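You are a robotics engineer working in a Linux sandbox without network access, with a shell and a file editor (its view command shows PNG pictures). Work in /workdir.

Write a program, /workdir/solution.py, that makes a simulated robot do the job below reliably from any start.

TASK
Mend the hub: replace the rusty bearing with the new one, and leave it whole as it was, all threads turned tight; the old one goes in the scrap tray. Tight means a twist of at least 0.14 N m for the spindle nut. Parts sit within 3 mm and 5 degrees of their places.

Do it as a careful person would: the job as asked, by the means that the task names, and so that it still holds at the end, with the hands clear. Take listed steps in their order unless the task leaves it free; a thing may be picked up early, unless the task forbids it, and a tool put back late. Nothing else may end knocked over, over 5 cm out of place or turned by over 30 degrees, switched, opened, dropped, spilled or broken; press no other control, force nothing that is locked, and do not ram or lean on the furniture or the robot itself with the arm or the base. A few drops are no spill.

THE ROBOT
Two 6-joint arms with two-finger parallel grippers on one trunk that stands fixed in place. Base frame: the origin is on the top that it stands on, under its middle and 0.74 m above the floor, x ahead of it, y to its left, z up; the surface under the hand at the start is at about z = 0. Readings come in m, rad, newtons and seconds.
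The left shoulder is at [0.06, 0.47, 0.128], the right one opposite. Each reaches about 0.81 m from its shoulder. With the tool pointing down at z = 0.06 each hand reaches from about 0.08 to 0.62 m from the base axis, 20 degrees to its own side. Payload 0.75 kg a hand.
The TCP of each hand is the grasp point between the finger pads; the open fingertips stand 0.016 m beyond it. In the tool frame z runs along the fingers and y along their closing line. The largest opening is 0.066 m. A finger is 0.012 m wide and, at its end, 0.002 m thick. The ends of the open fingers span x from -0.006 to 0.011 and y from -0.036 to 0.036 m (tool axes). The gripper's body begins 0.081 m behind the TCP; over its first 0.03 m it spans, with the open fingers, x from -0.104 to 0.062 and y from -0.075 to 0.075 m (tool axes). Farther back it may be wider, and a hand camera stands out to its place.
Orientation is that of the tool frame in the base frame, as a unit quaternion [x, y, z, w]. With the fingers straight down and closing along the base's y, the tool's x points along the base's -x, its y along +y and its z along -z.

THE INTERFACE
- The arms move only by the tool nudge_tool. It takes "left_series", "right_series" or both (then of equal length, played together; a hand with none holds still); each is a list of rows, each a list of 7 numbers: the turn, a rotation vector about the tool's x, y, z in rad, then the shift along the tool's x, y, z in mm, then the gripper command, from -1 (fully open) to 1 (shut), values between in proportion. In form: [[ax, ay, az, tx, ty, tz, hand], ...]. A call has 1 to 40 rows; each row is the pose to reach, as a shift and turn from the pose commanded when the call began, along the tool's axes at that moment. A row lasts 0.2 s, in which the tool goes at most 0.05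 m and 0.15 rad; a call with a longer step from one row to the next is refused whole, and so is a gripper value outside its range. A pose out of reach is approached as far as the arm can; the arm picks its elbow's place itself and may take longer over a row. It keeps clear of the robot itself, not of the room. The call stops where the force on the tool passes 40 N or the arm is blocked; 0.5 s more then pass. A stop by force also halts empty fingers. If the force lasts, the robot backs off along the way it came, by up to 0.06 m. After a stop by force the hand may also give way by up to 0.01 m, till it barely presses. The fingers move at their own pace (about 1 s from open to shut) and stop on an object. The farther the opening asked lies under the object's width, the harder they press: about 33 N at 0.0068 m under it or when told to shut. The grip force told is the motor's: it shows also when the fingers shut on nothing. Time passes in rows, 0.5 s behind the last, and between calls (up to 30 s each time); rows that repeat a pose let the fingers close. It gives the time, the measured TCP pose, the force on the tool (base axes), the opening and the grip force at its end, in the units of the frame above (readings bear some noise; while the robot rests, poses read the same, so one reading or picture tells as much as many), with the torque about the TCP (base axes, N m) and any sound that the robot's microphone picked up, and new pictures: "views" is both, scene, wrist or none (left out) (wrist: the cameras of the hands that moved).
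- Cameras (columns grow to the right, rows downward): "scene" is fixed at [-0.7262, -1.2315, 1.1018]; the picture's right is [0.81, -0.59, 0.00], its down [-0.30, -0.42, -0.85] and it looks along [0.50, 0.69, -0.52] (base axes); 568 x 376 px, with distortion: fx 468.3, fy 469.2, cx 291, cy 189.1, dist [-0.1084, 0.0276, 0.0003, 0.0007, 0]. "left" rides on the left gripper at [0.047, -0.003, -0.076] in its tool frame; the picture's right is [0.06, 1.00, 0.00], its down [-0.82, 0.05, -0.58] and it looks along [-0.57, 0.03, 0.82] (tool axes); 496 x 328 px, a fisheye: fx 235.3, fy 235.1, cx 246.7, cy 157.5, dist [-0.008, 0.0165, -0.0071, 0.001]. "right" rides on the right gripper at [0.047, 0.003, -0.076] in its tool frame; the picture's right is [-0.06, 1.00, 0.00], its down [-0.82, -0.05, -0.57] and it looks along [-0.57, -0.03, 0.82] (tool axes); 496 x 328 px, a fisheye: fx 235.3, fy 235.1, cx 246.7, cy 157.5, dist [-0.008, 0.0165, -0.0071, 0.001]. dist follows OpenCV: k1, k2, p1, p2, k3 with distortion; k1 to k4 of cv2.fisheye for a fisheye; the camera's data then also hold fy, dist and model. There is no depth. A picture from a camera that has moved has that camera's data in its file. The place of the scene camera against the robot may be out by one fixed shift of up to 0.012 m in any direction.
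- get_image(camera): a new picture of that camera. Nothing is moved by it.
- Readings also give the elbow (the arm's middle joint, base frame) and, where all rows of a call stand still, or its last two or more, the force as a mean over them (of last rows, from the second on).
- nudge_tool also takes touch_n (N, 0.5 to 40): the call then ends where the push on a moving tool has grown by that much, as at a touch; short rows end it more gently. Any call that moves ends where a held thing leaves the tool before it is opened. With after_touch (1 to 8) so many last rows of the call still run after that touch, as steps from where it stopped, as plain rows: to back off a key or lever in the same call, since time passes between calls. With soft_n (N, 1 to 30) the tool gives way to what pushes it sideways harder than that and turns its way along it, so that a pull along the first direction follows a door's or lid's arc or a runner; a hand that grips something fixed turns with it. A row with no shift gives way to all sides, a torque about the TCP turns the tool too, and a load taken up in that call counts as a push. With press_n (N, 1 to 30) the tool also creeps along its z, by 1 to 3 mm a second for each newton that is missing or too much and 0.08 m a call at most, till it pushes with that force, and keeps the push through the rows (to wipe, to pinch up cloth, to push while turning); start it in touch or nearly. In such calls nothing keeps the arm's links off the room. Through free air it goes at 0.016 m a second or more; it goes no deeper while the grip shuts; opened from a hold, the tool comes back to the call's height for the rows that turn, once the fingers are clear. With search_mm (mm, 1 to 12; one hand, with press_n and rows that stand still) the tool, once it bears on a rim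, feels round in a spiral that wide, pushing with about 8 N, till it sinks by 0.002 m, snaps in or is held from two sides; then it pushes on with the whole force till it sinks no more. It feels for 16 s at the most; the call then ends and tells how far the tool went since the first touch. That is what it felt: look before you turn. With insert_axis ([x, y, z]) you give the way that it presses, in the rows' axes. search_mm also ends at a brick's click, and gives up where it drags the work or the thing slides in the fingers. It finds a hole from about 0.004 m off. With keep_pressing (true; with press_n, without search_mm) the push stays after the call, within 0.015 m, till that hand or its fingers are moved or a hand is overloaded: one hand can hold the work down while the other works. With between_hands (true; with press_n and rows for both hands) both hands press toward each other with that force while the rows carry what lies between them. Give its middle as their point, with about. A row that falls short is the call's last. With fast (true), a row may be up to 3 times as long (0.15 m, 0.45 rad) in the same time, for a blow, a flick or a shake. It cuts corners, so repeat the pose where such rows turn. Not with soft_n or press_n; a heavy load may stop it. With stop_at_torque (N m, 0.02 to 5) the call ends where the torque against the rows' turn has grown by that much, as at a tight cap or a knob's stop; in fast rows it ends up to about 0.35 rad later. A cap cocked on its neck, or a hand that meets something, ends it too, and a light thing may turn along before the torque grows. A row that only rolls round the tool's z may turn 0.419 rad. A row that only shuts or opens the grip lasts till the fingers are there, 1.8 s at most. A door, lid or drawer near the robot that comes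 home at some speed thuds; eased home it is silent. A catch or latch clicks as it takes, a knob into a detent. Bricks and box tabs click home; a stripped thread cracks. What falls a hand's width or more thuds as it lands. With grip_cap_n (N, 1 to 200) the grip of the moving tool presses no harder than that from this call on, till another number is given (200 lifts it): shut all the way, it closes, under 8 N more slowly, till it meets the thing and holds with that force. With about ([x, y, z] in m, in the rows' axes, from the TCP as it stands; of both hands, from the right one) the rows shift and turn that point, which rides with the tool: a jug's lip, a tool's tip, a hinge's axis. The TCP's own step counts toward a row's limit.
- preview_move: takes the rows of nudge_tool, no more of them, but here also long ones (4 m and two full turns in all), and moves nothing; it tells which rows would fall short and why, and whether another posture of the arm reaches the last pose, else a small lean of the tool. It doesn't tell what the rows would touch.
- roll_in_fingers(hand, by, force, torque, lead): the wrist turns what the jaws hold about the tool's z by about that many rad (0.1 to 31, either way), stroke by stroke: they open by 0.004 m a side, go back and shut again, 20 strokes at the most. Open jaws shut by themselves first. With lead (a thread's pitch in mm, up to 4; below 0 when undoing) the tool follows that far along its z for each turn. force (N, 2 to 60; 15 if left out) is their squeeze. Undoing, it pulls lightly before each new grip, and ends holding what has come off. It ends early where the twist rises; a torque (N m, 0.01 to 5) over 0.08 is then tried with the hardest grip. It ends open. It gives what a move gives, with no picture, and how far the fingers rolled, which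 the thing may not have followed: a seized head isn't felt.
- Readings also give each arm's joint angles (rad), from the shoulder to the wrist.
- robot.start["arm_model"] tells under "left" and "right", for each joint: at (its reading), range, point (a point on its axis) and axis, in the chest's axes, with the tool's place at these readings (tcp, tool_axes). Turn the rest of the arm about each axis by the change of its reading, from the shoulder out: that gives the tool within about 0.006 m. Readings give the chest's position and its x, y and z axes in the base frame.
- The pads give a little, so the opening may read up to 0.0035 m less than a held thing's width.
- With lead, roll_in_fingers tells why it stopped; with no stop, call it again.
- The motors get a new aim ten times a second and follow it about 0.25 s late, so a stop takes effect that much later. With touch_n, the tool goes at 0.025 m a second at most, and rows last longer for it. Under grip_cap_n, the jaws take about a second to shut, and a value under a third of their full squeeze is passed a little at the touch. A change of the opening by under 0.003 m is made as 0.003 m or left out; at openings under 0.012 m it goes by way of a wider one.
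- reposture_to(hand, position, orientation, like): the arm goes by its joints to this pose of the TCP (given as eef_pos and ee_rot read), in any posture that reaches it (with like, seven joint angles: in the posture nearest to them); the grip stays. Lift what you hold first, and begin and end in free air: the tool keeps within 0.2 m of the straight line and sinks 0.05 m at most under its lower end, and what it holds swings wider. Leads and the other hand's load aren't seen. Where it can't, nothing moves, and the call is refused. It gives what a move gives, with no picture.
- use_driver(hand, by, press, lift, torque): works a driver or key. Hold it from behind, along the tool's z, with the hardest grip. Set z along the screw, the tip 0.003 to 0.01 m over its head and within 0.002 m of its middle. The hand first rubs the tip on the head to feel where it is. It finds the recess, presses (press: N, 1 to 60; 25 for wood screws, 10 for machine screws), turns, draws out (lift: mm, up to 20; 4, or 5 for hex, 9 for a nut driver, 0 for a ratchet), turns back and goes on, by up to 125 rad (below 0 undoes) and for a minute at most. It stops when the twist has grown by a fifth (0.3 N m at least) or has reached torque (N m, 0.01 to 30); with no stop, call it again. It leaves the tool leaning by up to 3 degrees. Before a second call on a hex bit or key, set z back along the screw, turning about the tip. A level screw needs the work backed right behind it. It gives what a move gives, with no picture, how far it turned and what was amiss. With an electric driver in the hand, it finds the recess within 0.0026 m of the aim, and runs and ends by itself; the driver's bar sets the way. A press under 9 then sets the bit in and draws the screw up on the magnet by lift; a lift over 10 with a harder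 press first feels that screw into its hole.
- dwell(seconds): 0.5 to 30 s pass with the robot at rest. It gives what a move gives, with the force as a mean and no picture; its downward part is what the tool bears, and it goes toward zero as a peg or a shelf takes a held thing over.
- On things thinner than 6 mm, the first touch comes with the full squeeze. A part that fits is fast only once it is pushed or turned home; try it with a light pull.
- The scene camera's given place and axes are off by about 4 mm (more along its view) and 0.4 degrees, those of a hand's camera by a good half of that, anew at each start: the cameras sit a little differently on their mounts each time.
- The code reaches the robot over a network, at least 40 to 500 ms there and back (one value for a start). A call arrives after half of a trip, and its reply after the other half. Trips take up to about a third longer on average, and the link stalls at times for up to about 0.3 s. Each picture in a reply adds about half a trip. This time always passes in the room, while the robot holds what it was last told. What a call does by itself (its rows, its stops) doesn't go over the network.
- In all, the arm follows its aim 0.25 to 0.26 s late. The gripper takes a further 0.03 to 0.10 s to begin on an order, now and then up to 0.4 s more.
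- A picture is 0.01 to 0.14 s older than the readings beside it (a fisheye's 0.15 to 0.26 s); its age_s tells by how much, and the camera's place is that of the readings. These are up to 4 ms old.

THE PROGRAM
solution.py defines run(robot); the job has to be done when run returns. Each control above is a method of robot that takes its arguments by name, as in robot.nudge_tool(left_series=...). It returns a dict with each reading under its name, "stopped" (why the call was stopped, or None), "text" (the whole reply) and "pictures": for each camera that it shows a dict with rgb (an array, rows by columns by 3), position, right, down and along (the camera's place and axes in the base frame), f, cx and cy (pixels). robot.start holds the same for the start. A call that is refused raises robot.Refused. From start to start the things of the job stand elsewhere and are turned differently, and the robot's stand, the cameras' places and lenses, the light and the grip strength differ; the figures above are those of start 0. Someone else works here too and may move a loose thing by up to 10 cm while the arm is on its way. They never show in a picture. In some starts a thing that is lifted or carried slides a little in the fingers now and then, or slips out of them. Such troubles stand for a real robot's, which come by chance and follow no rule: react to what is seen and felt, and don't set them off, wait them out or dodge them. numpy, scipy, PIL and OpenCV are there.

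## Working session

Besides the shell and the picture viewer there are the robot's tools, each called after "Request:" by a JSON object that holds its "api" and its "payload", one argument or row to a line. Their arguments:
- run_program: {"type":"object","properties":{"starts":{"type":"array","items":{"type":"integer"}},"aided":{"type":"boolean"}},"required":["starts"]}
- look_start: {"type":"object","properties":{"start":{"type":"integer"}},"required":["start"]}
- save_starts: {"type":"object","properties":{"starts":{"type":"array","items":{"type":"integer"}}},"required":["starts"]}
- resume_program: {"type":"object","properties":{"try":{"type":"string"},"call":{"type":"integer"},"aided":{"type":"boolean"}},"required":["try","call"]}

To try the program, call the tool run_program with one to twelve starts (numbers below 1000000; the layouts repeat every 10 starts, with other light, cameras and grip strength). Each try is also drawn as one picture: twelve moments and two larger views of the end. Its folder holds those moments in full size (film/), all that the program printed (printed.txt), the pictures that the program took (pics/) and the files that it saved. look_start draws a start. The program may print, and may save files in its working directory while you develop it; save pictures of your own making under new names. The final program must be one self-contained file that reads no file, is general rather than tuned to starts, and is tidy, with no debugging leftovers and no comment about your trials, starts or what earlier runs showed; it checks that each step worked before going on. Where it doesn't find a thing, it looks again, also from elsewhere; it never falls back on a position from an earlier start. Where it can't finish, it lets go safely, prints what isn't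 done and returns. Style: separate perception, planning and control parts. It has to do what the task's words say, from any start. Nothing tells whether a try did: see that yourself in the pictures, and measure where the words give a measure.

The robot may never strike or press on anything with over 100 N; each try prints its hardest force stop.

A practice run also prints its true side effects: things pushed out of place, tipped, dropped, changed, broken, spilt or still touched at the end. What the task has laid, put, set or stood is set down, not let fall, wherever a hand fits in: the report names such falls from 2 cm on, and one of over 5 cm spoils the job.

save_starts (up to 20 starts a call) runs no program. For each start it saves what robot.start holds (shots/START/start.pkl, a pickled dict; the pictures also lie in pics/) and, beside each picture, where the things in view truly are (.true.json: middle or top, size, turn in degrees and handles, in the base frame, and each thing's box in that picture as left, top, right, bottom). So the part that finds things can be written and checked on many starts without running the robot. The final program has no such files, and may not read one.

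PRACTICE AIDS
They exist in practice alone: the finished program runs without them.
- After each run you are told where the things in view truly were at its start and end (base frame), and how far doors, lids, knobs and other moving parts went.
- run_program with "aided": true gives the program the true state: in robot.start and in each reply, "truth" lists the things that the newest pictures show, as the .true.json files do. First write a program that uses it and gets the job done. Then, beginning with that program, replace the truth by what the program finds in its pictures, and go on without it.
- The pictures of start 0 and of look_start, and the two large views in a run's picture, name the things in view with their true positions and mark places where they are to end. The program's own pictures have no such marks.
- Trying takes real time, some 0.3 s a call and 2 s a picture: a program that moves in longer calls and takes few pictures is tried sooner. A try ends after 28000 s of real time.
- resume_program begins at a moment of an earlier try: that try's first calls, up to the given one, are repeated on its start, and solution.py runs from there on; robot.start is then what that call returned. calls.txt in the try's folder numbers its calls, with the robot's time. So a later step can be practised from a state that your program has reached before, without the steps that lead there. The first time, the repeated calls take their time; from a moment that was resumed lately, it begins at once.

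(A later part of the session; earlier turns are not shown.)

```bash
cd /workdir && cat src/20_plan.py src/30_arm.py
```

```text
# ---------------------------------------------------------------- planning

TALL = 0.28
STUD_YAW = 1.4
STUD_LEAN = 0.49
STUD_OPENING = 0.024
PAD = np.array([FINGER_MIDDLE, 0.0, 0.007])
HUB_HIGH = SPINDLE_TOP + 0.016
HUB_LOW = 0.07


def hand_points(opening):
    """Points in the tool frame that outline the fingers, their rail, the cameras and the wrist."""
    half = [[FINGER_MIDDLE, opening / 2 + 0.003, FINGER_REACH], [0.062, 0.015, -0.07]]
    half += [[x * width, opening / 2 + out, z] for x in (-1, 1) for width, out, z in
             ((0.014, 0.015, -0.01), (0.028, 0.028, -0.045))]
    half += [[x, y, -0.075] for x in (-0.03, 0.0, 0.03) for y in (0.025, 0.05, 0.075)]
    half += [[x, y, z] for x, z in ((-0.104, -0.085), (-0.085, -0.085), (-0.06, -0.1), (-0.104, -0.115))
             for y in (0.0, 0.024)]
    half += [[x, 0.035, z] for x in (-0.035, 0.035) for z in (-0.13, -0.17, -0.21)]
    return np.vstack([half, np.array(half) * [1, -1, 1]])


def grasp_over(foot, tips, yaw):
    """The hand with its fingers down round an axis, their tips at some height over its foot."""
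    axes = hand_axes(yaw)
    return Pose(foot + (tips + FINGER_REACH) * UP - FINGER_MIDDLE * axes[:, 0], axes)


def leaning(arm, place):
    """The hand leaning out to its own side, where its camera looks straight down."""
    return Pose(np.asarray(place, float), hand_axes(arm.outward * STUD_YAW, STUD_LEAN))


def stud_grasp(arm, hub, angle):
    """The hand on that stud of a hub which lies nearest to a heading, seen from the left hand."""
    angle = angle + wrap(hub.yaw - angle, np.pi / 2)
    stud = hub.place + arm.outward * STUD_CIRCLE * heading(angle) + HUB.grip * UP
    return leaning(arm, stud - leaning(arm, stud).axes @ PAD)


def tray_cells(tray, margin=0.0):
    return (np.abs((GRID - tray.place) @ tray.axes)[..., :2] < TRAY_SIZE / 2 + margin).all(axis=2)


def distance_to(cells):
    return CELL * cv2.distanceTransform((~cells).astype(np.uint8), cv2.DIST_L2, 5)


def shortfall(value, wanted):
    return np.maximum(wanted - value, 0.0)


@dataclass
class HubPlan:
    """Where the hub waits, the heading of the stud that the left hand takes, and how awkward that is."""
    spot: np.ndarray
    angle: float
    cost: float


class Planner:
    """Finds room on the bench for parts and hands. Posts are (place, radius, height)."""

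    LEVELS = np.array([0.001, 0.015, 0.04, 0.08, 0.105, 0.15, TALL + 0.005])

    def __init__(self, free, axis, tray, posts):
        low = cells_round(axis, ROUND_FIXTURE) | tray_cells(tray, 0.03)
        heights = np.where(free, 0.0, np.where(low, 0.013, TALL))
        heights[tray_cells(tray)] = TRAY_HEIGHT
        for place, radius, height in [(np.zeros(3), 0.04, 2 * TALL), (axis, 0.012, SPINDLE_TOP), *posts]:
            heights = np.maximum(heights, height * cells_round(place, radius))
        self.axis = axis
        self.distances = np.array([distance_to(heights >= level) - distance_to(heights < level)
                                   for level in self.LEVELS])
        self.spots = GRID[::2, ::2][self.distances[0, ::2, ::2] > 0.025]

    def room(self, points):
        """How far each point is from the nearest thing that stands higher than it."""
        cells = np.round((points - GRID[0, 0])[..., :2] / CELL).astype(int)
        cells = np.clip(cells, 0, np.array(GRID.shape[:2]) - 1)
        level = np.maximum(np.searchsorted(self.LEVELS, points[..., 2] - 0.005) - 1, 0)
        return self.distances[level, cells[..., 0], cells[..., 1]]

    def hand_room(self, pose, opening, shifts=np.zeros((1, 3))):
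        return self.room(pose.apply(hand_points(opening)) + shifts[:, None]).min(axis=1)

    def best_yaw(self, arm, foot, tips, opening, flats=None):
        """The hand's yaw with the most room round a place; on a nut, one that meets its flats."""
        facing = arm.chain.facing(foot)
        yaws = facing + np.radians(np.arange(-135, 136, 15))
        if flats is not None:
            yaws = yaws + wrap(flats - np.pi / 2 - yaws, np.pi / 3)
        return min(yaws, key=lambda yaw: 0.003 * abs(yaw - facing)
                   + shortfall(self.hand_room(grasp_over(foot, tips, yaw), opening)[0], 0.035))

    def detour(self, arm, start, end):
        """A pose halfway between two others, set aside if the hand needs room on the way."""
        middle = arm.chain.between(start, end, 2)[0]
        across = heading(bearing_of(end.place - start.place) + np.pi / 2)

        def cost(aside):
            via = middle.shifted(aside * across)
            way = arm.chain.between(start, via, 5) + arm.chain.between(via, end, 5)
            room = [self.hand_room(pose, FULL_OPENING)[0] for pose in way]
            return shortfall(np.array(room), 0.03).sum() + 0.05 * abs(aside)

        return middle.shifted(min((0.0, 0.03, -0.03, 0.06, -0.06), key=cost) * across)

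    def parking(self, arm, part):
        """A free spot near the spindle where this arm can set a small part down."""
        hands = [grasp_over(np.zeros(3), part.grip, yaw) for yaw in np.arange(-np.pi, np.pi, np.pi / 6)]
        room = np.max([self.hand_room(hand, FULL_OPENING, self.spots) for hand in hands], axis=0)
        out = np.linalg.norm((self.spots - arm.chain.shoulder)[:, :2], axis=1)
        lacks = (2 * shortfall(self.room(self.spots), part.radius + 0.03) + shortfall(room, 0.03)
                 + shortfall(out, 0.2) + shortfall(-out, -0.47))
        return self.spots[np.argmin(10 * lacks + np.linalg.norm(self.spots - self.axis, axis=1))]

    def hub_parking(self, arms, hub):
        """A free spot that both hands reach with the hub."""
        choices = []
        for angle in np.arange(-4, 5) * np.pi / 2 + hub.yaw:
            if abs(angle - np.pi / 2) > 1.0:
                continue
            lacks = (shortfall(self.room(self.spots), 0.055)
                     + shortfall(self.room(self.spots + 0.022 * UP), HUB.radius + 0.02))
            strain = np.zeros(len(self.spots))
            for arm in arms:
                hand = stud_grasp(arm, replace(hub, place=np.zeros(3)), angle)
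                wrist = hand.along(-WRIST_BEHIND) + HUB_LOW * UP
                reach = np.linalg.norm(self.spots + wrist - arm.chain.shoulder, axis=1)
                lacks += shortfall(self.hand_room(hand, STUD_OPENING, self.spots), 0.02) + shortfall(-reach, -0.57)
                strain = np.maximum(strain, reach)
            cost = 30 * lacks + strain + np.linalg.norm(self.spots - self.axis, axis=1)
            choices.append(HubPlan(self.spots[cost.argmin()], angle, cost.min()))
        return min(choices, key=lambda plan: plan.cost)


# ----------------------------------------------------------------- control

JOINTS = [0, 1, 3, 4, 5, 6]


class Trouble(Exception):
    """A step did not work."""


def leans(hand):
    return bool(hand.axes[2, 2] > -0.96)


class Chain:
    """The kinematics of one arm."""

    def __init__(self, model, chest):
        self.zero = np.array(model["at"])[JOINTS]
        self.points = chest.apply(np.array(model["point"])[JOINTS])
        axes = np.array(model["axis"])[JOINTS] @ chest.axes.T
        self.axes = axes / np.linalg.norm(axes, axis=1, keepdims=True)
        self.tool = chest.carry(Pose(np.array(model["tcp"]),
                                     Rotation.from_matrix(np.transpose(model["tool_axes"])).as_matrix()))
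        self.shoulder = self.points[1]

    def forward(self, angles):
        """The tool's pose and its Jacobian."""
        link, points, axes = Pose(np.zeros(3)), [], []
        for point, axis, angle in zip(self.points, self.axes, angles - self.zero):
            points.append(link.apply(point))
            axes.append(link.axes @ axis)
            spin = turn(axis * angle)
            link = link.carry(Pose(point - spin @ point, spin))
        tool = link.carry(self.tool)
        return tool, np.vstack([np.cross(axes, tool.place - points).T, np.transpose(axes)])

    def inverse(self, pose, angles):
        for _ in range(40):
            tool, jacobian = self.forward(angles)
            error = np.r_[pose.place - tool.place, turn_vector(pose.axes @ tool.axes.T)]
            if norm(error) < 1e-6:
                break
            step = np.linalg.solve(jacobian.T @ jacobian + 1e-6 * np.eye(6), jacobian.T @ error)
            angles = angles + step * min(1.0, 0.3 / np.abs(step).max())
        return angles

    def facing(self, place):
        """The heading from the shoulder to a place: there the wrist is at mid roll."""
        return bearing_of(place - self.shoulder)

    def unwound(self, pose):
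        facing = self.facing(pose.along(-WRIST_BEHIND))
        return facing + wrap(hand_yaw(pose.axes) - facing)

    def rows_needed(self, start, end, step):
        spin = self.unwound(end) - self.unwound(start)
        lean = norm(turn_vector(end.axes @ (turn(spin * UP) @ start.axes).T))
        return int(np.ceil(max(norm(end.place - start.place) / step, np.hypot(spin, lean) / 0.11, 1)))

    def between(self, start, end, count):
        """Poses on the straight way from start to end, the wrist rolling within its range."""
        spin = self.unwound(end) - self.unwound(start)
        lean = turn_vector(turn(-spin * UP) @ end.axes @ start.axes.T)
        return [Pose(start.place + t * (end.place - start.place), turn(t * spin * UP) @ turn(t * lean) @ start.axes)
                for t in np.arange(1, count + 1) / count]


class Arm:
    """One arm. Its joints stick within a band round their command, which it leads them by."""

    def __init__(self, robot, side):
        self.robot, self.side = robot, side
        self.outward = 1 if side == "left" else -1
        start = robot.start
        self.chain = Chain(start["arm_model"][side],
                           Pose(np.array(start["chest position"]), np.transpose(start["chest axes"])))
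        self.errors = {}
        self.edge = np.full(6, 0.5)
        self.jaw = -1.0
        self.read(start)
        self.anchor()
        picture = start["pictures"][side]
        self.mount = calibrate_mount(picture, self.reading.local(camera_of(picture)), self.opening)

    def read(self, reply):
        self.reply = reply
        self.reading = Pose(np.array(reply[self.side + "_eef_pos"], float),
                            Rotation.from_quat(reply[self.side + "_ee_rot"]).as_matrix())
        angles = np.array(reply[self.side + "_joint angles"], float)[JOINTS]
        self.angles = self.chain.inverse(self.reading, angles)
        self.opening = reply[self.side + "_gripper_width"]
        self.force = np.array(reply[self.side + "_contact_force"], float)
        self.torque = np.array(reply[self.side + "_torque"], float)

    def _error(self, pose):
        """What puts a reading right, as learnt with the hand upright or leaning like this."""
        tilt, shift = self.errors.get(leans(pose), self.errors.get(not leans(pose), np.zeros((2, 3))))
        return turn(turn(self.chain.facing(pose.place) * UP) @ tilt), shift

    @property
    def pose(self):
        """Where the hand truly is, as far as that is known."""
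        tilt, shift = self._error(self.reading)
        return Pose(self.reading.place + shift, tilt @ self.reading.axes)

    def levelled(self, upright):
        """Where an upright thing stands that the camera saw leaning."""
        fix = turn_between(upright.axes[:, 2], UP)
        return Pose(self.pose.place + fix @ (upright.place - self.pose.place), fix @ upright.axes, upright.score)

    def calibrate(self, upright, place):
        """Learn the hand's errors from how its camera saw an upright thing at a known place."""
        tilt, shift = self._error(self.reading)
        tilt = turn_vector(turn_between(upright.axes[:, 2], UP) @ tilt)
        shift = shift + place - self.levelled(upright).place
        self.errors[leans(self.reading)] = turn(-self.chain.facing(self.reading.place) * UP) @ tilt, shift
        self.anchor()

    def _led(self, angles):
        """The command that holds the joints at these angles, each at its edge of the band."""
        reach = apart(self.chain.forward(angles)[0].along(-WRIST_BEHIND), self.chain.shoulder)
        width = np.array([2, 8 + 66 * reach, 11, 2.5, 6, 2]) * 1e-3
        middle = np.array([0, -3 - 42 * reach, 3, 8, -4, 0]) * 1e-3
        return self.chain.forward(angles + middle + (self.edge - 0.5) * width)[0]

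    def anchor(self):
        """Take the hand to stand free where it is read."""
        self.planned = self.angles
        self.command = self._led(self.angles)
        self.aim = self.pose

    def ends_of_way(self, goal):
        """The planned pose and the goal, both as they would be read."""
        self.aim = goal
        tilt, shift = self._error(goal)
        return self.chain.forward(self.planned)[0], Pose(goal.place - shift, tilt.T @ goal.axes)

    def commands_along(self, poses):
        commands, angles = [], self.planned
        for pose in poses:
            angles = self.chain.inverse(pose, angles)
            moving = np.abs(angles - self.planned) > 0.0012
            self.edge = np.where(moving, angles > self.planned, self.edge)
            self.planned = np.where(moving, angles, self.planned)
            commands.append(self._led(self.planned))
        return commands

    def rows_for(self, commands):
        steps = [self.command.local(command) for command in commands]
        self.command = commands[-1]
        return [[*turn_vector(step.axes).tolist(), *(1000 * step.place).tolist(), self.jaw] for step in steps]

    def call(self, rows, **options):
        self.read(self.robot.nudge_tool(**{self.side + "_series": rows}, **options))
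        if self.reply["stopped"]:
            self.edge = np.full(6, 0.5)
            self.anchor()
        return not self.reply["stopped"]

    def lead(self, goal, step=0.03):
        """Carry the command on to a goal, whether or not the hand has followed so far."""
        return lead_together({self: goal}, step)

    def move(self, goal, step=0.03):
        self.anchor()
        if not self.lead(goal, step):
            raise Trouble(f"the {self.side} arm was stopped on its way: {self.reply['stopped']}")

    def settle(self, goal, within=0.0008, step=0.03):
        """Move till the hand is read at the goal. Stuck joints slip in jumps, so each new try has a run-up."""
        self.move(goal, step)
        for _ in range(4):
            off = goal.local(self.pose)
            if norm(off.place * [1, 1, 0.5]) < within and norm(turn_vector(off.axes)) < 12 * within:
                break
            self.anchor()
            commands, nearer = [], self.chain.between(self.pose, goal, 4)[2 if norm(off.place) < 0.003 else 3]
            for pose in (nearer.shifted(0.012 * UP), nearer):
                commands += self.commands_along(self.chain.between(*self.ends_of_way(pose), 3))
                commands.append(commands[-1])
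            if not play({self: commands[:-1]}):
                raise Trouble(f"the {self.side} arm was stopped: {self.reply['stopped']}")

    def ease(self):
        """Take the strain off a hand that bears on something."""
        ease_together([self])

    def set_jaws(self, opening):
        self.jaw = float(np.clip(1 - 2 * opening / FULL_OPENING, -1, 1))

    def jaws(self, opening):
        self.set_jaws(opening)
        self.call([[0.0] * 6 + [self.jaw]] * 2)

    def lower(self, z, step=0.004):
        """Go straight down to a height; True if the hand comes to bear on something before."""
        return lower_together([self], self.aim.place[2] - z, step)

    def roll(self, angle, pace=0.4, **options):
        """Turn the wrist alone, anticlockwise from above; False if it was stopped."""
        steps = int(np.ceil(abs(angle) / pace))
        for first in range(0, steps, 36):
            count = min(steps - first, 36)
            rows = [[0.0, 0.0, -angle * min(k, count) / steps, 0.0, 0.0, 0.0, self.jaw] for k in range(1, count + 3)]
            if not self.call(rows, **options):
                return False
        self.edge[5] = angle > 0
        self.anchor()
        return True

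    def look(self):
        picture = self.robot.get_image(camera=self.side)["pictures"][self.side]
        view = View(picture, self.pose.carry(self.mount))
        for outline in finger_outlines(self.opening):
            view.hide(self.pose.apply(outline))
        return view


def play(commands):
    """Send equally long lists of commands to the arms; False if they were stopped."""
    arms = list(commands)
    for first in range(0, len(commands[arms[0]]), 38):
        series = {}
        for arm in arms:
            rows = arm.rows_for(commands[arm][first:first + 38])
            series[arm.side + "_series"] = rows + rows[-1:] * 2
        reply = arms[0].robot.nudge_tool(**series)
        for arm in arms:
            arm.read(reply)
            if reply["stopped"]:
                arm.edge = np.full(6, 0.5)
                arm.anchor()
        if reply["stopped"]:
            return False
    return True


def lead_together(goals, step):
    ways = {arm: arm.ends_of_way(goal) for arm, goal in goals.items()}
    count = max(arm.chain.rows_needed(*ends, step) for arm, ends in ways.items())
    return play({arm: arm.commands_along(arm.chain.between(*ends, count)) for arm, ends in ways.items()})


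def ease_together(arms):
    commands = {}
    for arm in arms:
        arm.edge, arm.planned, arm.aim = np.full(6, 0.5), arm.angles, arm.pose
        commands[arm] = arm.chain.between(arm.command, arm._led(arm.angles), 4)
    play(commands)


def lower_together(arms, depth, step):
    """Go down by a depth in steps; True as soon as the hands lag and the force has grown."""
    least_lag = least_force = np.inf
    for _ in range(int(np.ceil(depth / step))):
        if not lead_together({arm: arm.aim.shifted(-step * UP) for arm in arms}, 0.003):
            return True
        lag = np.mean([arm.pose.place[2] - arm.aim.place[2] for arm in arms])
        force = np.mean([arm.force[2] for arm in arms])
        if force - least_force > 3.5 and lag - least_lag > 0.003 or force > max(least_force + 5.5, 11.5):
            return True
        least_lag, least_force = min(least_lag + 0.0004, lag), min(least_force + 0.5, force)
    return False
```

```bash
cd /workdir && cat src/40_job.py; cat dev/trace.py dev/build.py dev/exp.py
```

```text
# --------------------------------------------------------------------- job

SEEN = 0.36
TIGHT = 0.38
THREAD_TOP = 0.119
PITCH = 0.0015


class Dropped(Trouble):
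    """A part is no longer in the fingers."""


class Job:
    def __init__(self, robot):
        self.arms = [Arm(robot, side) for side in ("left", "right")]
        self.near = self.arms[0]
        self.axis = self.hub = self.free = self.tray = self.hub_plan = None
        self.fitted = {RUSTY, SPACER, HUB, OUTER, WASHER, NUT, CAP}
        self.loose = {}
        self.loads = {}
        self.stud_homes = {}

    # -- the bench

    def planner(self, without=None):
        posts = [(pose.place, part.radius + 0.005, max(part.height, 0.02))
                 for part, pose in self.loose.items() if part is not without]
        if self.hub_plan and HUB not in self.loose and without is not HUB:
            posts.append((self.hub_plan.spot, HUB.radius + 0.01, HUB.height))
        if without is not HUB:
            posts += [(self.axis, HUB.radius, 0.1), (self.axis, CAP.radius, CAP.seat + CAP.height)]
        return Planner(self.free, self.axis, self.tray, posts)

    def stand_by(self, *arms):
        for arm in arms:
            arm.anchor()
        rising = {arm: Pose(at_height(arm.pose.place, 0.2), arm.pose.axes) for arm in arms if arm.pose.place[2] < 0.19}
        if rising:
            lead_together(rising, 0.03)
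        for arm in arms:
            if arm not in self.loads:
                arm.set_jaws(FULL_OPENING)
        lead_together({arm: leaning(arm, [0.2, arm.outward * 0.33, 0.32]) for arm in arms}, 0.03)

    def find_hub(self):
        lead_together({arm: Pose(at_height(arm.pose.place, max(arm.pose.place[2], 0.32)), arm.pose.axes)
                       for arm in self.arms}, 0.03)
        self.stand_by(*self.arms)
        for x, y in ((0.15, 0.06), (0.25, 0.1), (0.15, 0.22)):
            for arm in self.arms:
                arm.move(leaning(arm, [x, arm.outward * y, 0.32]))
                hub = find_capped_hub(arm.look())
                self.stand_by(arm)
                if hub.score > SEEN:
                    self.hub = arm.levelled(hub)
                    return
        raise Trouble("the hub is not to be seen")

    def calibrate_on_hub(self, arm, hand, capped):
        for radius, lean in ((0.025, 0.06), (0.006, 0.03)):
            arm.settle(hand, 0.002)
            hub = fit_hub(arm.look(), Pose(at_height(self.hub.place, HUB.seat)), radius, 0.6 * radius, lean, capped)
            if hub.score < SEEN:
                raise Trouble(f"the {arm.side} camera does not make out the hub")
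            if self.axis is None:
                self.axis = at_height(arm.levelled(hub).place, 0.0)
            self.hub = Pose(self.axis + HUB.seat * UP, turn(hub.yaw * UP))
            arm.calibrate(hub, self.hub.place)

    def calibrate_on_fixture(self, arm):
        arm.set_jaws(FULL_OPENING)
        for radius, lean in ((0.015, 0.05), (0.004, 0.02)):
            self.travel(arm, self.over_spindle(arm, SPINDLE_TOP + 0.02))
            fixture = fit_fixture(arm.look(), Pose(self.axis), radius, radius, lean)
            if fixture.score < SEEN:
                raise Trouble(f"the {arm.side} camera does not make out the spindle")
            arm.calibrate(fixture, self.axis)

    def survey(self):
        views = []
        for arm in self.arms:
            arm.move(leaning(arm, [self.axis[0], self.axis[1] / 2 + arm.outward * 0.11, 0.32]))
            views.append(arm.look())
            self.stand_by(arm)
            views.append(arm.look())
        self.free = free_wood(views, self.axis)
        tray = find_tray(views)
        if tray.score < 0.6 and self.tray is None:
            raise Trouble("the scrap tray is not to be seen")
        self.tray = tray if tray.score >= 0.6 else self.tray
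        return views

    def spotted(self, views, part):
        allowed = (distance_to(self.free) < 0.03) & ~cells_round(self.axis, PLATE_HALF)
        for other, pose in self.loose.items():
            allowed &= ~cells_round(pose.place, other.radius + 0.01) | (other is part)
        found = [pose for view in views for pose in find_loose(view, part, allowed)[:1]]
        found = [pose for pose in found if pose.score > SEEN]
        if not found:
            return None
        best = max(found, key=lambda pose: pose.score)
        return Pose(at_height(best.place, 0.0), turn(best.yaw * UP))

    def take_stock(self):
        self.find_hub()
        for arm in self.arms:
            self.calibrate_on_hub(arm, leaning(arm, at_height(self.hub.place, 0.2) + [0, arm.outward * 0.04, 0]), True)
            self.stand_by(arm)
        self.near = self.nearest_arm(self.axis)
        self.map_bench()

    def map_bench(self):
        views = self.survey()
        fresh = self.spotted(views, FRESH)
        if fresh is None:
            raise Trouble("the new bearing is not to be seen")
        self.loose[FRESH] = fresh
        for part, pose in self.loose.items():
            self.free |= cells_round(pose.place, part.radius + 0.015) & ~tray_cells(self.tray)
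        self.plan_hub()

    def plan_hub(self):
        self.hub_plan = self.planner(without=HUB).hub_parking(self.arms, self.hub)
        fresh = self.loose.pop(FRESH)
        cleared = self.planner(without=HUB).hub_parking(self.arms, self.hub)
        self.loose[FRESH] = fresh
        if cleared.cost < self.hub_plan.cost - 0.25:
            self.hub_plan = cleared
            arm = self.nearest_arm(fresh.place)
            self.pick_up(arm, FRESH)
            self.park(arm, FRESH)
            self.stand_by(arm)

    def nearest_arm(self, place):
        return min(self.arms, key=lambda arm: apart(arm.chain.shoulder, place))

    # -- one hand and a small part

    def over_spindle(self, arm, tips):
        return grasp_over(self.axis, tips, arm.chain.facing(self.axis))

    def travel(self, arm, goal, within=0.0008):
        """Up, across above all that stands on the spindle, and down to a goal."""
        start = arm.pose
        if apart(goal.place, start.place) > 0.03:
            for other in self.arms:
                if other is not arm and other.pose.place[2] < 0.28:
                    self.stand_by(other)
            top = max([SPINDLE_TOP] + [part.seat + part.height for part in self.fitted])
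            hang = max(FINGER_REACH, self.loads[arm][1].place[2] if arm in self.loads else 0.0)
            start, end = (Pose(at_height(pose.place, max(pose.place[2], top + hang + 0.018)), pose.axes)
                          for pose in (start, goal))
            for pose in (start, self.planner().detour(arm, start, end), end):
                arm.move(pose)
                self.check_hold(arm)
        arm.settle(goal, within)
        self.check_hold(arm)

    def check_hold(self, arm):
        if arm in self.loads and arm.opening < self.loads[arm][0].width - 0.006:
            part = self.loads.pop(arm)[0]
            raise Dropped(f"the {part.name} slipped from the fingers")

    def close_on(self, arm, part, pose):
        arm.jaws(0.0)
        if not -0.003 < arm.opening - part.width < 0.005:
            return False
        held = arm.pose.local(pose)
        self.loads[arm] = part, replace(held, place=held.place * [1, 0, 1])
        return True

    def gauge(self, arm):
        """Look how the part lies in the fingers."""
        self.check_hold(arm)
        part, held = self.loads[arm]
        guess = arm.pose.carry(held)
        shape = replace(part.shape, period=0.0)
        seen = fit(arm.look(), shape, guess, 0.004, 0.003, 0.02)
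        if seen.score > SEEN:
            self.loads[arm] = part, arm.pose.local(seen)

    def hand_for(self, arm, foot, yaw):
        """The hand's pose that stands its load upright with its foot at a place."""
        held, axes = self.loads[arm][1], hand_axes(yaw)
        lean = turn_vector(turn_between(axes @ held.axes[:, 2], UP))
        axes = turn(lean * (norm(lean) > 0.05)) @ axes
        return Pose(foot - axes @ held.place, axes)

    def load_height(self, arm):
        return arm.pose.apply(self.loads[arm][1].place)[2]

    def let_go(self, arm, spare=0.016):
        part, held = self.loads.pop(arm)
        arm.ease()
        pose = arm.pose.carry(held)
        arm.jaws(arm.opening + spare)
        arm.move(arm.pose.shifted((part.height - part.grip + 0.012) * UP), 0.01)
        return pose

    def set_down(self, arm, spot):
        part = self.loads[arm][0]
        yaw = self.planner(without=part).best_yaw(arm, spot, max(part.grip, 0.0), part.width + 0.016)
        self.travel(arm, self.hand_for(arm, spot + 0.018 * UP, yaw), 0.002)
        if not arm.lower(arm.aim.place[2] - 0.04):
            raise Trouble(f"nothing takes the {part.name}")
        self.check_hold(arm)
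        return self.let_go(arm)

    def park(self, arm, part):
        pose = self.set_down(arm, self.planner(without=part).parking(arm, part))
        self.loose[part] = Pose(pose.place, turn(pose.yaw * UP))

    def pick_up(self, arm, part):
        for _ in range(4):
            pose = self.loose[part]
            opening = min(part.width + 0.028, FULL_OPENING)
            yaw = self.planner(without=part).best_yaw(arm, pose.place, max(part.grip, 0.0), opening,
                                                      pose.yaw if part is NUT else None)
            arm.set_jaws(FULL_OPENING)
            for above, radius in ((0.045, 0.025), (0.01, 0.005)):
                self.travel(arm, grasp_over(pose.place, part.height + above, yaw), 0.002)
                pose = fit(arm.look(), part.shape, Pose(pose.place), radius, 0.003 + 0.4 * radius, 0.02)
                if pose.score < SEEN:
                    break
                if part is NUT:
                    yaw += wrap(pose.yaw - np.pi / 2 - yaw, np.pi / 3)
            if pose.score < SEEN:
                self.seek(arm, part)
                continue
            self.loose[part] = pose
            arm.set_jaws(opening)
            if part.grip > 0.004:
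                arm.settle(grasp_over(pose.place, part.grip, yaw), step=0.01)
            else:
                arm.settle(grasp_over(pose.place, 0.008, yaw), step=0.01)
                arm.lower(pose.place[2] + FINGER_REACH - 0.012, 0.003)
                arm.ease()
                pose = Pose(at_height(pose.place, arm.pose.place[2] - FINGER_REACH), pose.axes)
            if self.close_on(arm, part, Pose(pose.place, turn(pose.yaw * UP))):
                arm.move(arm.pose.shifted(0.02 * UP), 0.01)
                self.check_hold(arm)
                del self.loose[part]
                return
            arm.jaws(opening)
        raise Trouble(f"the {part.name} could not be picked up")

    def seek(self, arm, part):
        place = self.loose[part].place
        self.travel(arm, grasp_over(place, 0.2, hand_yaw(arm.pose.axes)), 0.01)
        pose = self.spotted([arm.look()], part)
        if pose is None:
            self.stand_by(arm)
            pose = self.spotted(self.survey(), part)
        if pose is None:
            raise Trouble(f"the {part.name} is not to be seen")
        self.loose[part] = pose

    def pull_off(self, arm, part):
        """Grip a part on the spindle and draw it up and off."""
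        seat = Pose(self.axis + part.seat * UP)
        opening = 0.036 if part is WASHER else min(part.width + 0.028, FULL_OPENING)
        for _ in range(4):
            arm.set_jaws(opening)
            self.travel(arm, self.over_spindle(arm, max(part.seat + part.height, 0.112 * (part is WASHER)) + 0.006))
            if part is WASHER:
                arm.lower(part.seat + FINGER_REACH - 0.008, 0.003)
                arm.ease()
            else:
                arm.settle(self.over_spindle(arm, part.seat + part.grip), step=0.01)
            if self.close_on(arm, part, seat) and self.draw_up(arm):
                self.fitted.discard(part)
                self.gauge(arm)
                return
            self.loads.pop(arm, None)
            arm.ease()
            arm.jaws(opening)
        raise Trouble(f"the {part.name} does not come off")

    def draw_up(self, arm):
        part, start = self.loads[arm][0], arm.pose
        arm.anchor()
        while arm.pose.place[2] < start.place[2] + 0.012:
            if not arm.lead(arm.aim.shifted(0.004 * UP), 0.004) or arm.opening < part.width - 0.006:
                return False
        clear = SPINDLE_TOP + 0.01 - self.load_height(arm)
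        arm.move(Pose(at_height(start.place, arm.pose.place[2] + max(clear, 0.0)), start.axes), 0.008)
        return arm.opening > part.width - 0.006

    def bring_over(self, arm, height, yaw=None):
        yaw = arm.chain.facing(self.axis) if yaw is None else yaw
        self.travel(arm, self.hand_for(arm, self.axis + height * UP, yaw), 0.002)
        self.gauge(arm)
        arm.settle(self.hand_for(arm, self.axis + height * UP, yaw), 0.0006)

    def slide_down(self, arm, height):
        """Lower the load along the spindle till its foot is at a height, feeling past what catches it."""
        part = self.loads[arm][0]
        for _ in range(5):
            arm.lower(arm.aim.place[2] - (self.load_height(arm) - height) - 0.012, 0.003)
            self.check_hold(arm)
            if self.load_height(arm) < height + 0.003:
                return
            down = arm.reading.axes.T @ -UP
            arm.call([[0.0] * 6 + [arm.jaw]] * 3, press_n=8, search_mm=3, insert_axis=down.tolist())
            arm.anchor()
            if self.load_height(arm) < height + 0.003:
                return
        raise Trouble(f"the {part.name} does not go down the spindle")

    def press_home(self, arm, force=34.0):
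        for _ in range(16):
            if arm.force[2] > force or not arm.lead(arm.aim.shifted(-0.002 * UP), 0.002):
                break
            if "snap" in arm.reply["text"]:
                break

    # -- the nut

    def nut_yaw(self, arm, wanted):
        shape = with_tubes(NUT.shape, [(0.0, 0.008, 0.0, SPINDLE_TOP), (0.0226, 0.026, 0.072, 0.112)], NUT.seat)
        arm.set_jaws(FULL_OPENING)
        self.travel(arm, self.over_spindle(arm, 0.145), 0.002)
        nut = fit(arm.look(), shape, Pose(self.axis + NUT.seat * UP), 0.004, 0.008)
        if nut.score < SEEN:
            raise Trouble("the nut is not to be seen")
        return nut, wanted + wrap(nut.yaw - np.pi / 2 - wanted, np.pi / 3)

    def take_nut(self, arm, foot, yaw):
        arm.settle(Pose(self.axis + (foot + NUT.grip + FINGER_REACH) * UP, hand_axes(yaw)), 0.0016)
        return self.close_on(arm, NUT, Pose(self.axis + foot * UP, turn((yaw + np.pi / 2) * UP)))

    def open_nut(self, arm):
        self.loads.pop(arm, None)
        arm.jaws(0.045)

    def comes_free(self, arm):
        """Pull lightly on what the hand holds; True if it follows."""
        start = arm.pose.place[2]
        for _ in range(5):
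            arm.lead(arm.aim.shifted(0.004 * UP), 0.004)
            if arm.pose.place[2] > start + 0.003:
                return True
            if arm.force[2] < -19:
< truncated lines 346-389 >
...HREAD_TOP - stroke * PITCH / 2, NUT.seat), yaw + back):
                raise Trouble("the fingers do not find the nut")
            if not running and self.tighten(arm):
                self.fitted.add(NUT)
                self.let_go(arm)
                return
            if stroke < 4:
                arm.lead(arm.aim.shifted(-0.002 * UP), 0.002)
        raise Trouble("the nut does not get tight")

    # -- the hub, which takes both hands

    def grip_hub(self, hub):
        seen = dict.fromkeys(self.arms, hub)
        for arm in self.arms:
            if arm.pose.place[2] < 0.28:
                self.stand_by(arm)
        for above, radius in ((0.075, 0.02), (0.03, 0.005), (0.0, 0.0)):
            for arm in self.arms:
                arm.set_jaws(FULL_OPENING if above > 0.05 else STUD_OPENING)
                arm.settle(stud_grasp(arm, seen[arm], self.hub_plan.angle).shifted(above * UP),
                           0.002 if above else 0.001, 0.03 if above else 0.01)
                if above:
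                    pose = fit_hub(arm.look(), Pose(seen[arm].place), radius, 0.003 + 0.4 * radius)
                    if pose.score < SEEN:
                        raise Trouble("the hub is not to be seen")
                    seen[arm] = arm.levelled(pose)
        for arm in self.arms:
            arm.jaws(0.0)
            arm.anchor()
        self.check_studs()
        return {arm: stud_grasp(arm, seen[arm], self.hub_plan.angle).place - arm.pose.place for arm in self.arms}

    def check_studs(self):
        if any(abs(arm.opening - HUB.width) > 0.004 for arm in self.arms):
            raise Trouble("a stud of the hub is not in the fingers")

    def hands(self):
        return np.array([arm.pose.place for arm in self.arms])

    def carry(self, places, rounds=1):
        """Bring both hands to their places, without pulling the hub between them."""
        for _ in range(rounds):
            gaps = places - self.hands()
            line = unit(at_height(self.hands()[0] - self.hands()[1], 0.0))
            gaps -= np.outer([1, -1], line) * ((gaps[0] - gaps[1]) @ line) / 2
            if not lead_together({arm: arm.aim.shifted(gap) for arm, gap in zip(self.arms, gaps)}, 0.008):
                raise Trouble("the hands were stopped with the hub")
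            self.check_studs()

    def release_hub(self):
        ease_together(self.arms)
        for arm in self.arms:
            arm.jaws(STUD_OPENING)
        for arm in self.arms:
            arm.move(arm.pose.shifted(0.06 * UP), 0.01)

    def hub_way(self, spot):
        """The hub's foot from high over the spindle to low over its waiting place."""
        away = spot - self.axis
        return [self.axis + HUB_HIGH * UP, self.axis + min(0.09, norm(away)) * unit(away) + HUB_HIGH * UP,
                spot + HUB_LOW * UP]

    def lift_hub(self):
        off = self.grip_hub(self.hub)
        self.stud_homes = self.hands() + list(off.values())
        grips = self.hands() - self.hub.place
        for rise in (0.01, 0.025, 0.05, 0.075):
            self.carry(grips + self.hub.place + rise * UP)
        for foot in self.hub_way(self.hub_plan.spot):
            self.carry(grips + foot)
        self.fitted -= {HUB, OUTER}
        self.carry(grips + self.hub_plan.spot + 0.025 * UP, 2)
        if not lower_together(self.arms, 0.06, 0.004):
            raise Trouble("nothing takes the hub")
        lead_together({arm: arm.aim.shifted(-0.004 * UP) for arm in self.arms}, 0.004)
        self.loose[HUB] = Pose(at_height((self.hands() - grips).mean(axis=0), 0.0), self.hub.axes)
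        self.release_hub()
        self.stand_by(*self.arms)

    def refit_hub(self):
        off = self.grip_hub(self.loose[HUB])
        grips = self.stud_homes - list(off.values()) - self.hub.place
        start = self.hands()
        for rise in (0.012, 0.035):
            self.carry(start + rise * UP)
        for foot in self.hub_way(at_height(self.loose.pop(HUB).place, 0.0))[::-1]:
            self.carry(grips + foot)
        self.carry(grips + self.axis + (SPINDLE_TOP + 0.006) * UP, 3)
        for foot in (0.112, 0.08):
            self.carry(grips + self.axis + foot * UP, 2)
        lower_together(self.arms, 0.07, 0.004)
        lead_together({arm: arm.aim.shifted(-0.004 * UP) for arm in self.arms}, 0.004)
        if (self.hands() - grips).mean(axis=0)[2] > HUB.seat + 0.005:
            raise Trouble("the hub does not go down")
        self.fitted |= {HUB, OUTER}
        self.release_hub()
        self.stand_by(*self.arms)

    # -- the steps

    def remove_cap(self):
        self.travel(self.near, self.over_spindle(self.near, 0.165), 0.003)
        self.calibrate_on_hub(self.near, self.over_spindle(self.near, 0.165), True)
        self.pull_off(self.near, CAP)
        self.park(self.near, CAP)

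    def remove_nut(self):
        self.undo_nut()
        self.park(self.near, NUT)

    def remove_washer(self):
        self.pull_off(self.near, WASHER)
        self.park(self.near, WASHER)

    def remove_hub(self):
        self.stand_by(self.near)
        self.map_bench()
        self.lift_hub()

    def remove_spacer(self):
        self.calibrate_on_fixture(self.near)
        self.pull_off(self.near, SPACER)
        self.park(self.near, SPACER)

    def scrap_rusty(self):
        arm = self.nearest_arm(self.tray.place)
        self.calibrate_on_fixture(arm)
        self.pull_off(arm, RUSTY)
        pose = self.set_down(arm, self.tray.place + TRAY_FLOOR * UP)
        self.loose[RUSTY] = pose

    def fit_fresh(self):
        arm = self.nearest_arm(self.loose[FRESH].place)
        self.calibrate_on_fixture(arm)
        self.pick_up(arm, FRESH)
        self.bring_over(arm, SPINDLE_TOP + 0.008)
        arm.settle(self.hand_for(arm, self.axis + 0.068 * UP, arm.chain.facing(self.axis)), 0.0006, 0.008)
        self.slide_down(arm, FRESH.seat)
        self.fitted.add(FRESH)
        self.let_go(arm)

    def fit_ring(self, part):
        self.pick_up(self.near, part)
        self.bring_over(self.near, SPINDLE_TOP + 0.006)
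        self.slide_down(self.near, part.seat)
        self.fitted.add(part)
        self.let_go(self.near, 0.005 if part is WASHER else 0.016)

    def fit_spacer(self):
        self.fit_ring(SPACER)

    def fit_washer(self):
        self.fit_ring(WASHER)

    def fit_nut(self):
        self.pick_up(self.near, NUT)
        self.run_nut_on()

    def fit_cap(self):
        arm = self.near
        self.pick_up(arm, CAP)
        self.bring_over(arm, SPINDLE_TOP + 0.006)
        arm.lower(CAP.seat + CAP.grip + FINGER_REACH - 0.01, 0.003)
        self.press_home(arm)
        self.fitted.add(CAP)
        self.let_go(arm)
        self.stand_by(arm)

    def steps(self):
        return [self.take_stock, self.remove_cap, self.remove_nut, self.remove_washer, self.remove_hub,
                self.remove_spacer, self.scrap_rusty, self.fit_fresh, self.fit_spacer, self.refit_hub,
                self.fit_washer, self.fit_nut, self.fit_cap]


def run(robot):
    job = Job(robot)
    try:
        for step in job.steps():
            step()
    except Trouble as trouble:
        print("Not done:", trouble)


# ===== development tracing (not part of the final program) =====
import pickle, io, base64, zlib, traceback, functools, json
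np.set_printoptions(precision=4, suppress=True, linewidth=220)
class D:
    calls=0; truth={}; job=None; last=None; log=[]; depth=0; pic=None; wrench=[]
def mm(v): return np.round(np.asarray(v)*1000,1)
LOG=open('trace.txt','w',buffering=1)
def say(*a): print('%4d'%D.calls,' '*D.depth,*a,file=LOG)
def both(*a): print(*a); print(*a,file=LOG)
class Spy:
    def __init__(s,robot): s.robot=robot; s.start=robot.start; s.Refused=robot.Refused
    def __getattr__(s,name):
        f=getattr(s.robot,name)
        def call(**kw):
            r=f(**kw); D.calls+=1
            if r.get('truth') and r.get('pictures'): D.truth={t['name']:t for t in r['truth'] if 'centre' in t}
            if r.get('pictures'): D.pic=D.calls
            ex=[l for l in r['text'].split('\n') if not l.startswith(('left','right','chest','time')) and 'stops so' not in l and l.strip()]
            if name!='get_image' and (ex or r['stopped']): say('!!',r['stopped'],*[e[:260] for e in ex])
            return r
        return call
class _P(pickle.Pickler):
    def persistent_id(s,o):
        if isinstance(o,Spy): return 'robot'
        if isinstance(o,type) and globals().get(o.__name__) is o and o.__module__==Pose.__module__: return o.__name__
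        if isinstance(o,Part): return [k for k,v in globals().items() if v is o][0]
class _U(pickle.Unpickler):
    def persistent_load(s,k): return D.spy if k=='robot' else globals()[k]
NAMES={'cap':'red grease cap','nut':'spindle nut','washer':'spindle washer','outer bearing':'small outer bearing','hub':'four-stud hub','spacer':'bearing spacer','rusty bearing':'rusty bearing','new bearing':'new bearing'}
def brief(x):
    if isinstance(x,Pose): return 'P(%s tilt %.1f yaw %.0f s%.2f)'%(mm(x.place),np.degrees(min(x.tilt,np.pi-x.tilt)),np.degrees(x.yaw),x.score)
    if isinstance(x,Part): return x.name
    if isinstance(x,Arm): return x.side
    if isinstance(x,np.ndarray): return str(mm(x).tolist()) if x.size<8 else 'arr'
    if isinstance(x,(float,np.floating)): return '%.4g'%x
    if isinstance(x,(tuple,list)): return '('+' '.join(brief(v) for v in x[:4])+')'
    if isinstance(x,dict): return '{'+' '.join(brief(k)+':'+brief(v) for k,v in x.items())+'}'
    if isinstance(x,(View,Shape)): return ''
    return str(x)
def state(a): return '%s %s off%s F%s Tz%.2f w%.4f'%(a.side[0],mm(a.pose.place),mm(a.pose.place-a.aim.place),a.force.round(0),a.torque[2],a.opening)
def near_truth(p):
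    out=[]
    for n,t in D.truth.items():
        foot=np.array(t['centre'])-[0,0,t['size'][2]/2]
        if norm(foot-p.place)<0.022 and 'tray' not in n: out.append('%s d%s t%s y%s'%(n[-12:],mm(p.place-foot),t['tilt'],t['yaw']))
    return ' | '.join(out)
def traced(owner,name,kind):
    f=owner[name] if isinstance(owner,dict) else getattr(owner,name)
    @functools.wraps(f)
    def g(*a,**k):
        if kind=='job': say('>',name,*[brief(x) for x in a[1:]]); D.depth+=1
        if kind=='fit': D.fitting=getattr(D,'fitting',0)+1
        c0=D.calls
        try: r=f(*a,**k)
        finally:
            if kind=='job': D.depth-=1
            if kind=='fit': D.fitting-=1
        if kind=='job' and r is not None: say('<',name,brief(r))
        if kind=='arm': say('.',name,'n%d'%(D.calls-c0),brief(r) if r is not None else '',state(a[0]))
        if kind=='both': say('.',name,'n%d'%(D.calls-c0),brief(r) if r is not None else '',*[state(x) for x in D.job.arms])
        if kind=='step' and (len(a[0])>1 or max(norm(x.aim.place-x.pose.place) for x in a[0])<0.06) and a[1]<0.0045: say('  ..',*[state(x) for x in a[0]])
        if kind=='fit' and not D.fitting:
            p=r[0] if isinstance(r,list) and r else r
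            if isinstance(p,Pose):
                say('~',name,'pic',D.pic,brief(p),near_truth(p))
                if isinstance(a[0],View): D.log.append(dict(pic=D.pic,name=name,camera=vars(a[0].camera),pose=vars(p),args=[(vars(x) if isinstance(x,(Pose,Shape)) else x.name if isinstance(x,Part) else x) for x in a[1:] if not isinstance(x,np.ndarray)],usable=np.packbits(a[0].usable>0)))
        return r
    if isinstance(owner,dict): owner[name]=g
    else: setattr(owner,name,g)
QUIET={'planner','nearest_arm','over_spindle','check_hold','hand_for','load_height','check_studs','hands','hub_way','steps','travel','carry','open_nut','take_nut','close_on'}
for _c in [c for c in list(globals().values()) if isinstance(c,type) and c.__module__==Pose.__module__ and c.__name__ not in('Pose','View','Shape','Part','Chain','Arm','Planner','HubPlan','D','Spy','_P','_U') and not issubclass(c,Exception)]:
    for _n,_f in list(vars(_c).items()):
        if callable(_f) and not _n.startswith('_') and _n not in QUIET: traced(_c,_n,'job')
        if _n=='carry': traced(_c,_n,'both')
for _n in('settle','lower','jaws','roll','ease'): traced(Arm,_n,'arm')
for _n in('fit','fit_hub','fit_fixture','find_capped_hub','find_loose','find_tray'): traced(globals(),_n,'fit')
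traced(globals(),'lead_together','step')
def run(robot):
    D.spy=Spy(robot); first=0
    if RESUME:
        first,D.calls,job=_U(io.BytesIO(zlib.decompress(base64.b64decode(RESUME)))).load()
    else: job=Job(D.spy)
    D.job=job
    try:
        for i,step in enumerate(job.steps()):
            if i<first: continue
            if i>LAST: break
            keep={a:a.reply for a in job.arms}
            for a in job.arms: a.reply={'stopped':None,'text':''}
            with open('state_%02d.pkl'%i,'wb') as f: _P(f).dump((i,D.calls,job))
            print('=== step',i,'after call',D.calls,'time',keep[job.arms[0]].get('time_s'),file=LOG)
            step()
        both('=== finished',D.calls)
    except Trouble as t:
        both('=== TROUBLE',i,D.calls,t)
    except Exception: both('=== CRASH',traceback.format_exc())
    finally: pickle.dump(D.log,open('fits.pkl','wb'))
"""build.py [final | dev [LAST] | resume RUN STEP [LAST]]"""
import sys,glob,base64,zlib,re
src=''.join(open(f).read() for f in sorted(glob.glob('/workdir/src/*.py'))); a=sys.argv[1:]
if a[0]!='final':
    resume=None; last=int(a[1]) if a[0]=='dev' and len(a)>1 else int(a[3]) if len(a)>3 else 99
    if a[0]=='resume':
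        resume=base64.b64encode(zlib.compress(open(f'/workdir/runs/{a[1]}/state_{int(a[2]):02d}.pkl','rb').read())).decode()
        print([l for l in open(f'/workdir/runs/{a[1]}/trace.txt') if l.startswith(f'=== step {a[2]} ')])
    src+=open('/workdir/dev/trace.py').read()+f'\nRESUME={resume!r}\nLAST={last}\n'
open('/workdir/solution.py','w').write(src); compile(src,'s','exec'); print('built',len(src.split('\n')),'lines')
"""exp.py RUN STEP FILE : program = src + trace + FILE (defines exp(job)); job state from step STEP, arms re-read from robot.start"""
import sys,glob,base64,zlib
src=''.join(open(f).read() for f in sorted(glob.glob('/workdir/src/*.py'))); a=sys.argv[1:]
resume=base64.b64encode(zlib.compress(open(f'/workdir/runs/{a[0]}/state_{int(a[1]):02d}.pkl','rb').read())).decode()
src+=open('/workdir/dev/trace.py').read()+f'\nRESUME={resume!r}\nLAST=99\n'+open(a[2]).read()+'''
def truth(*words,cam='scene'):
    p=D.spy.get_image(camera=cam)
    for t in p.get('truth',[]):
        if 'centre' in t and any(w in t['name'] for w in words): both('   T',t['name'],t['centre'],'tilt',t['tilt'],'yaw',t['yaw'])
def run(robot):
    D.spy=Spy(robot)
    first,D.calls,job=_U(io.BytesIO(zlib.decompress(base64.b64decode(RESUME)))).load()
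    D.job=job
    for a in job.arms:
        a.read(robot.start); a.anchor(); a.jaw=1.0 if robot.start[a.side+'_grasp_force']>10 else float(np.clip(1-2*a.opening/FULL_OPENING,-1,1))
    try: exp(job)
    except Exception: both('=== CRASH',traceback.format_exc())
'''
open('/workdir/solution.py','w').write(src); compile(src,'s','exec')
```

```bash
cd /workdir && sed -n 335,395p src/40_job.py; cat tmp/x4.py; head -30 solution.py | tail -5; grep -n "def exp" solution.py
```

```text
        self.loads.pop(arm, None)
        arm.jaws(0.045)

    def comes_free(self, arm):
        """Pull lightly on what the hand holds; True if it follows."""
        start = arm.pose.place[2]
        for _ in range(5):
            arm.lead(arm.aim.shifted(0.004 * UP), 0.004)
            if arm.pose.place[2] > start + 0.003:
                return True
            if arm.force[2] < -19:
                break
        arm.ease()
        return False

    def undo_nut(self):
        arm = self.near
        nut, yaw = self.nut_yaw(arm, arm.chain.facing(self.axis) - np.pi / 2)
        arm.set_jaws(0.045)
        arm.move(Pose(arm.pose.place, hand_axes(yaw)))
        for stroke in range(24):
            if not self.take_nut(arm, NUT.seat + min(stroke, 12) * PITCH / 2, yaw):
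                raise Trouble("the fingers do not find the nut")
            arm.roll(np.pi)
            if stroke >= 8 and self.comes_free(arm) and self.draw_up(arm):
                self.fitted.discard(NUT)
                self.gauge(arm)
                return
            self.open_nut(arm)
            arm.roll(-np.pi)
        raise Trouble("the nut does not come off")

    def tighten(self, arm):
        """Turn on in small steps; True once the twist is well above what counts as tight."""
        start = arm.pose.place
        for step in range(24):
            arm.roll(-0.015)
            if apart(arm.pose.place, start) > 0.003 or step > 8 and arm.torque[2] < 0.17:
                return False
            if arm.torque[2] > TIGHT:
                return True
        return False

    def run_nut_on(self):
        arm = self.near
        first = arm.chain.facing(self.axis) + np.pi / 2
        self.bring_over(arm, SPINDLE_TOP + 0.006, first)
        self.slide_down(arm, THREAD_TOP)
        for stroke in range(1, 22):
            running = arm.roll(-np.pi, 0.4 if stroke < 9 else 0.05, stop_at_torque=0.17) and arm.torque[2] < 0.2
            yaw = arm.chain.unwound(arm.pose)
            self.open_nut(arm)
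            back = first - yaw - wrap(first - yaw, np.pi / 3)
            arm.roll(back)
            if not self.take_nut(arm, max(THREAD_TOP - stroke * PITCH / 2, NUT.seat), yaw + back):
                raise Trouble("the fingers do not find the nut")
            if not running and self.tighten(arm):
                self.fitted.add(NUT)
                self.let_go(arm)
                return
            if stroke < 4:
def exp(job):
    a=job.near
    def yaw():
        p=D.spy.get_image(camera=a.side)
        return [(t['yaw'],t['centre'][2]) for t in p['truth'] if t['name']=='spindle nut']
    out=[]
    for k in range(20):
        a.roll(-0.015); out.append((round(np.degrees(a.angles[5]),1),a.torque[2],a.opening,yaw() if k%2==0 else ''))
        if a.torque[2]>0.42: break
    both('tighten',*out,yaw()); out=[]
    for k in range(22):
        a.roll(0.015); out.append((round(np.degrees(a.angles[5]),1),a.torque[2],yaw() if k%3==0 else ''))
    both('undo',*out); out=[]
    a.jaws(0.05)
    for k in range(8):
        a.roll(-0.015); out.append((round(np.degrees(a.angles[5]),1),a.torque[2]))
    both('free',*out)
np.set_printoptions(legacy='1.25')

def turn_between(a, b):
    """The shortest rotation that takes unit vector a to unit vector b."""
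    axis = np.cross(a, b)
    return turn(axis * np.arctan2(norm(axis), a @ b) / max(norm(axis), 1e-12))
1614:def exp(job):
```

Request:
{"api": "resume_program", "payload": {
  "try": "runs/039_start20",
  "call": 606,
  "aided": true
}}

```text
start 20: the program ran to its end; ended at 1437 s after 60 calls; force stops 0; side effects: none; picture: runs/050_start20/film.png
truly, at the start (base frame, m): new bearing middle [0.151, -0.19, 0.008], turned 143.0 degrees; four-stud hub middle [0.14, 0.05, 0.076], turned -90.0 degrees; red grease cap middle [0.14, 0.05, 0.125], turned -90.0 degrees; scrap tray top [0.054, 0.26, 0.004], turned -103.0 degrees; hub leaflet middle [0.447, 0.123, 0.133], turned -99.0 degrees; scrap tray middle [0.054, 0.26, 0.014], turned -103.0 degrees
truly, at the end (base frame, m): four-stud hub middle [0.14, 0.051, 0.076], turned -88.0 degrees; small outer bearing middle [0.14, 0.05, 0.098], turned -88.0 degrees; spindle washer middle [0.14, 0.05, 0.108], turned -79.0 degrees; spindle nut middle [0.14, 0.05, 0.118], turned -67.0 degrees; red grease cap middle [0.26, 0.129, 0.018], turned 167.0 degrees; rusty bearing middle [0.052, 0.256, 0.012], turned -104.0 degrees; scrap tray top [0.054, 0.26, 0.004], turned -103.0 degrees; scrap tray middle [0.054, 0.26, 0.014], turned -103.0 degrees; hub leaflet middle [0.447, 0.123, 0.133], turned -99.0 degrees
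tighten (95.6, 0.07, 0.0278, [(-73.0, 0.118)]) (95.4, 0.32, 0.0278, '') (94.7, 0.26, 0.0278, [(-74.0, 0.118)]) (93.7, 0.3, 0.0278, '') (92.6, 0.27, 0.0278, [(-76.0, 0.118)]) (92.0, 0.3, 0.0278, '') (90.9, 0.28, 0.0278, [(-78.0, 0.118)]) (90.2, 0.27, 0.0278, '') (89.3, 0.34, 0.0278, [(-79.0, 0.118)]) (88.7, 0.29, 0.0278, '') (87.6, 0.31, 0.0278, [(-81.0, 0.118)]) (87.5, 0.4, 0.0278, '') (86.8, 0.52, 0.0278, [(-81.0, 0.118)]) [(-81.0, 0.118)]
undo (86.8, 0.36, [(-81.0, 0.118)]) (86.9, 0.08, '') (87.0, -0.08, '') (87.2, -0.22, [(-81.0, 0.118)]) (87.9, -0.28, '') (88.5, -0.31, '') (89.5, -0.29, [(-80.0, 0.118)]) (90.6, -0.29, '') (91.3, -0.31, '') (92.2, -0.3, [(-77.0, 0.118)]) (93.1, -0.25, '') (94.1, -0.23, '') (94.5, -0.22, [(-75.0, 0.118)]) (95.5, -0.26, '') (96.5, -0.22, '') (97.4, -0.22, [(-72.0, 0.118)]) (98.0, -0.2, '') (99.3, -0.22, '') (99.6, -0.31, [(-70.0, 0.118)]) (100.9, -0.18, '') (101.4, -0.19, '') (102.7, -0.18, [(-67.0, 0.118)])
free (102.8, 0.04) (102.1, 0.06) (101.1, 0.04) (99.9, 0.05) (99.4, 0.08) (98.5, 0.03) (97.7, 0.05) (96.9, -0.02)
```

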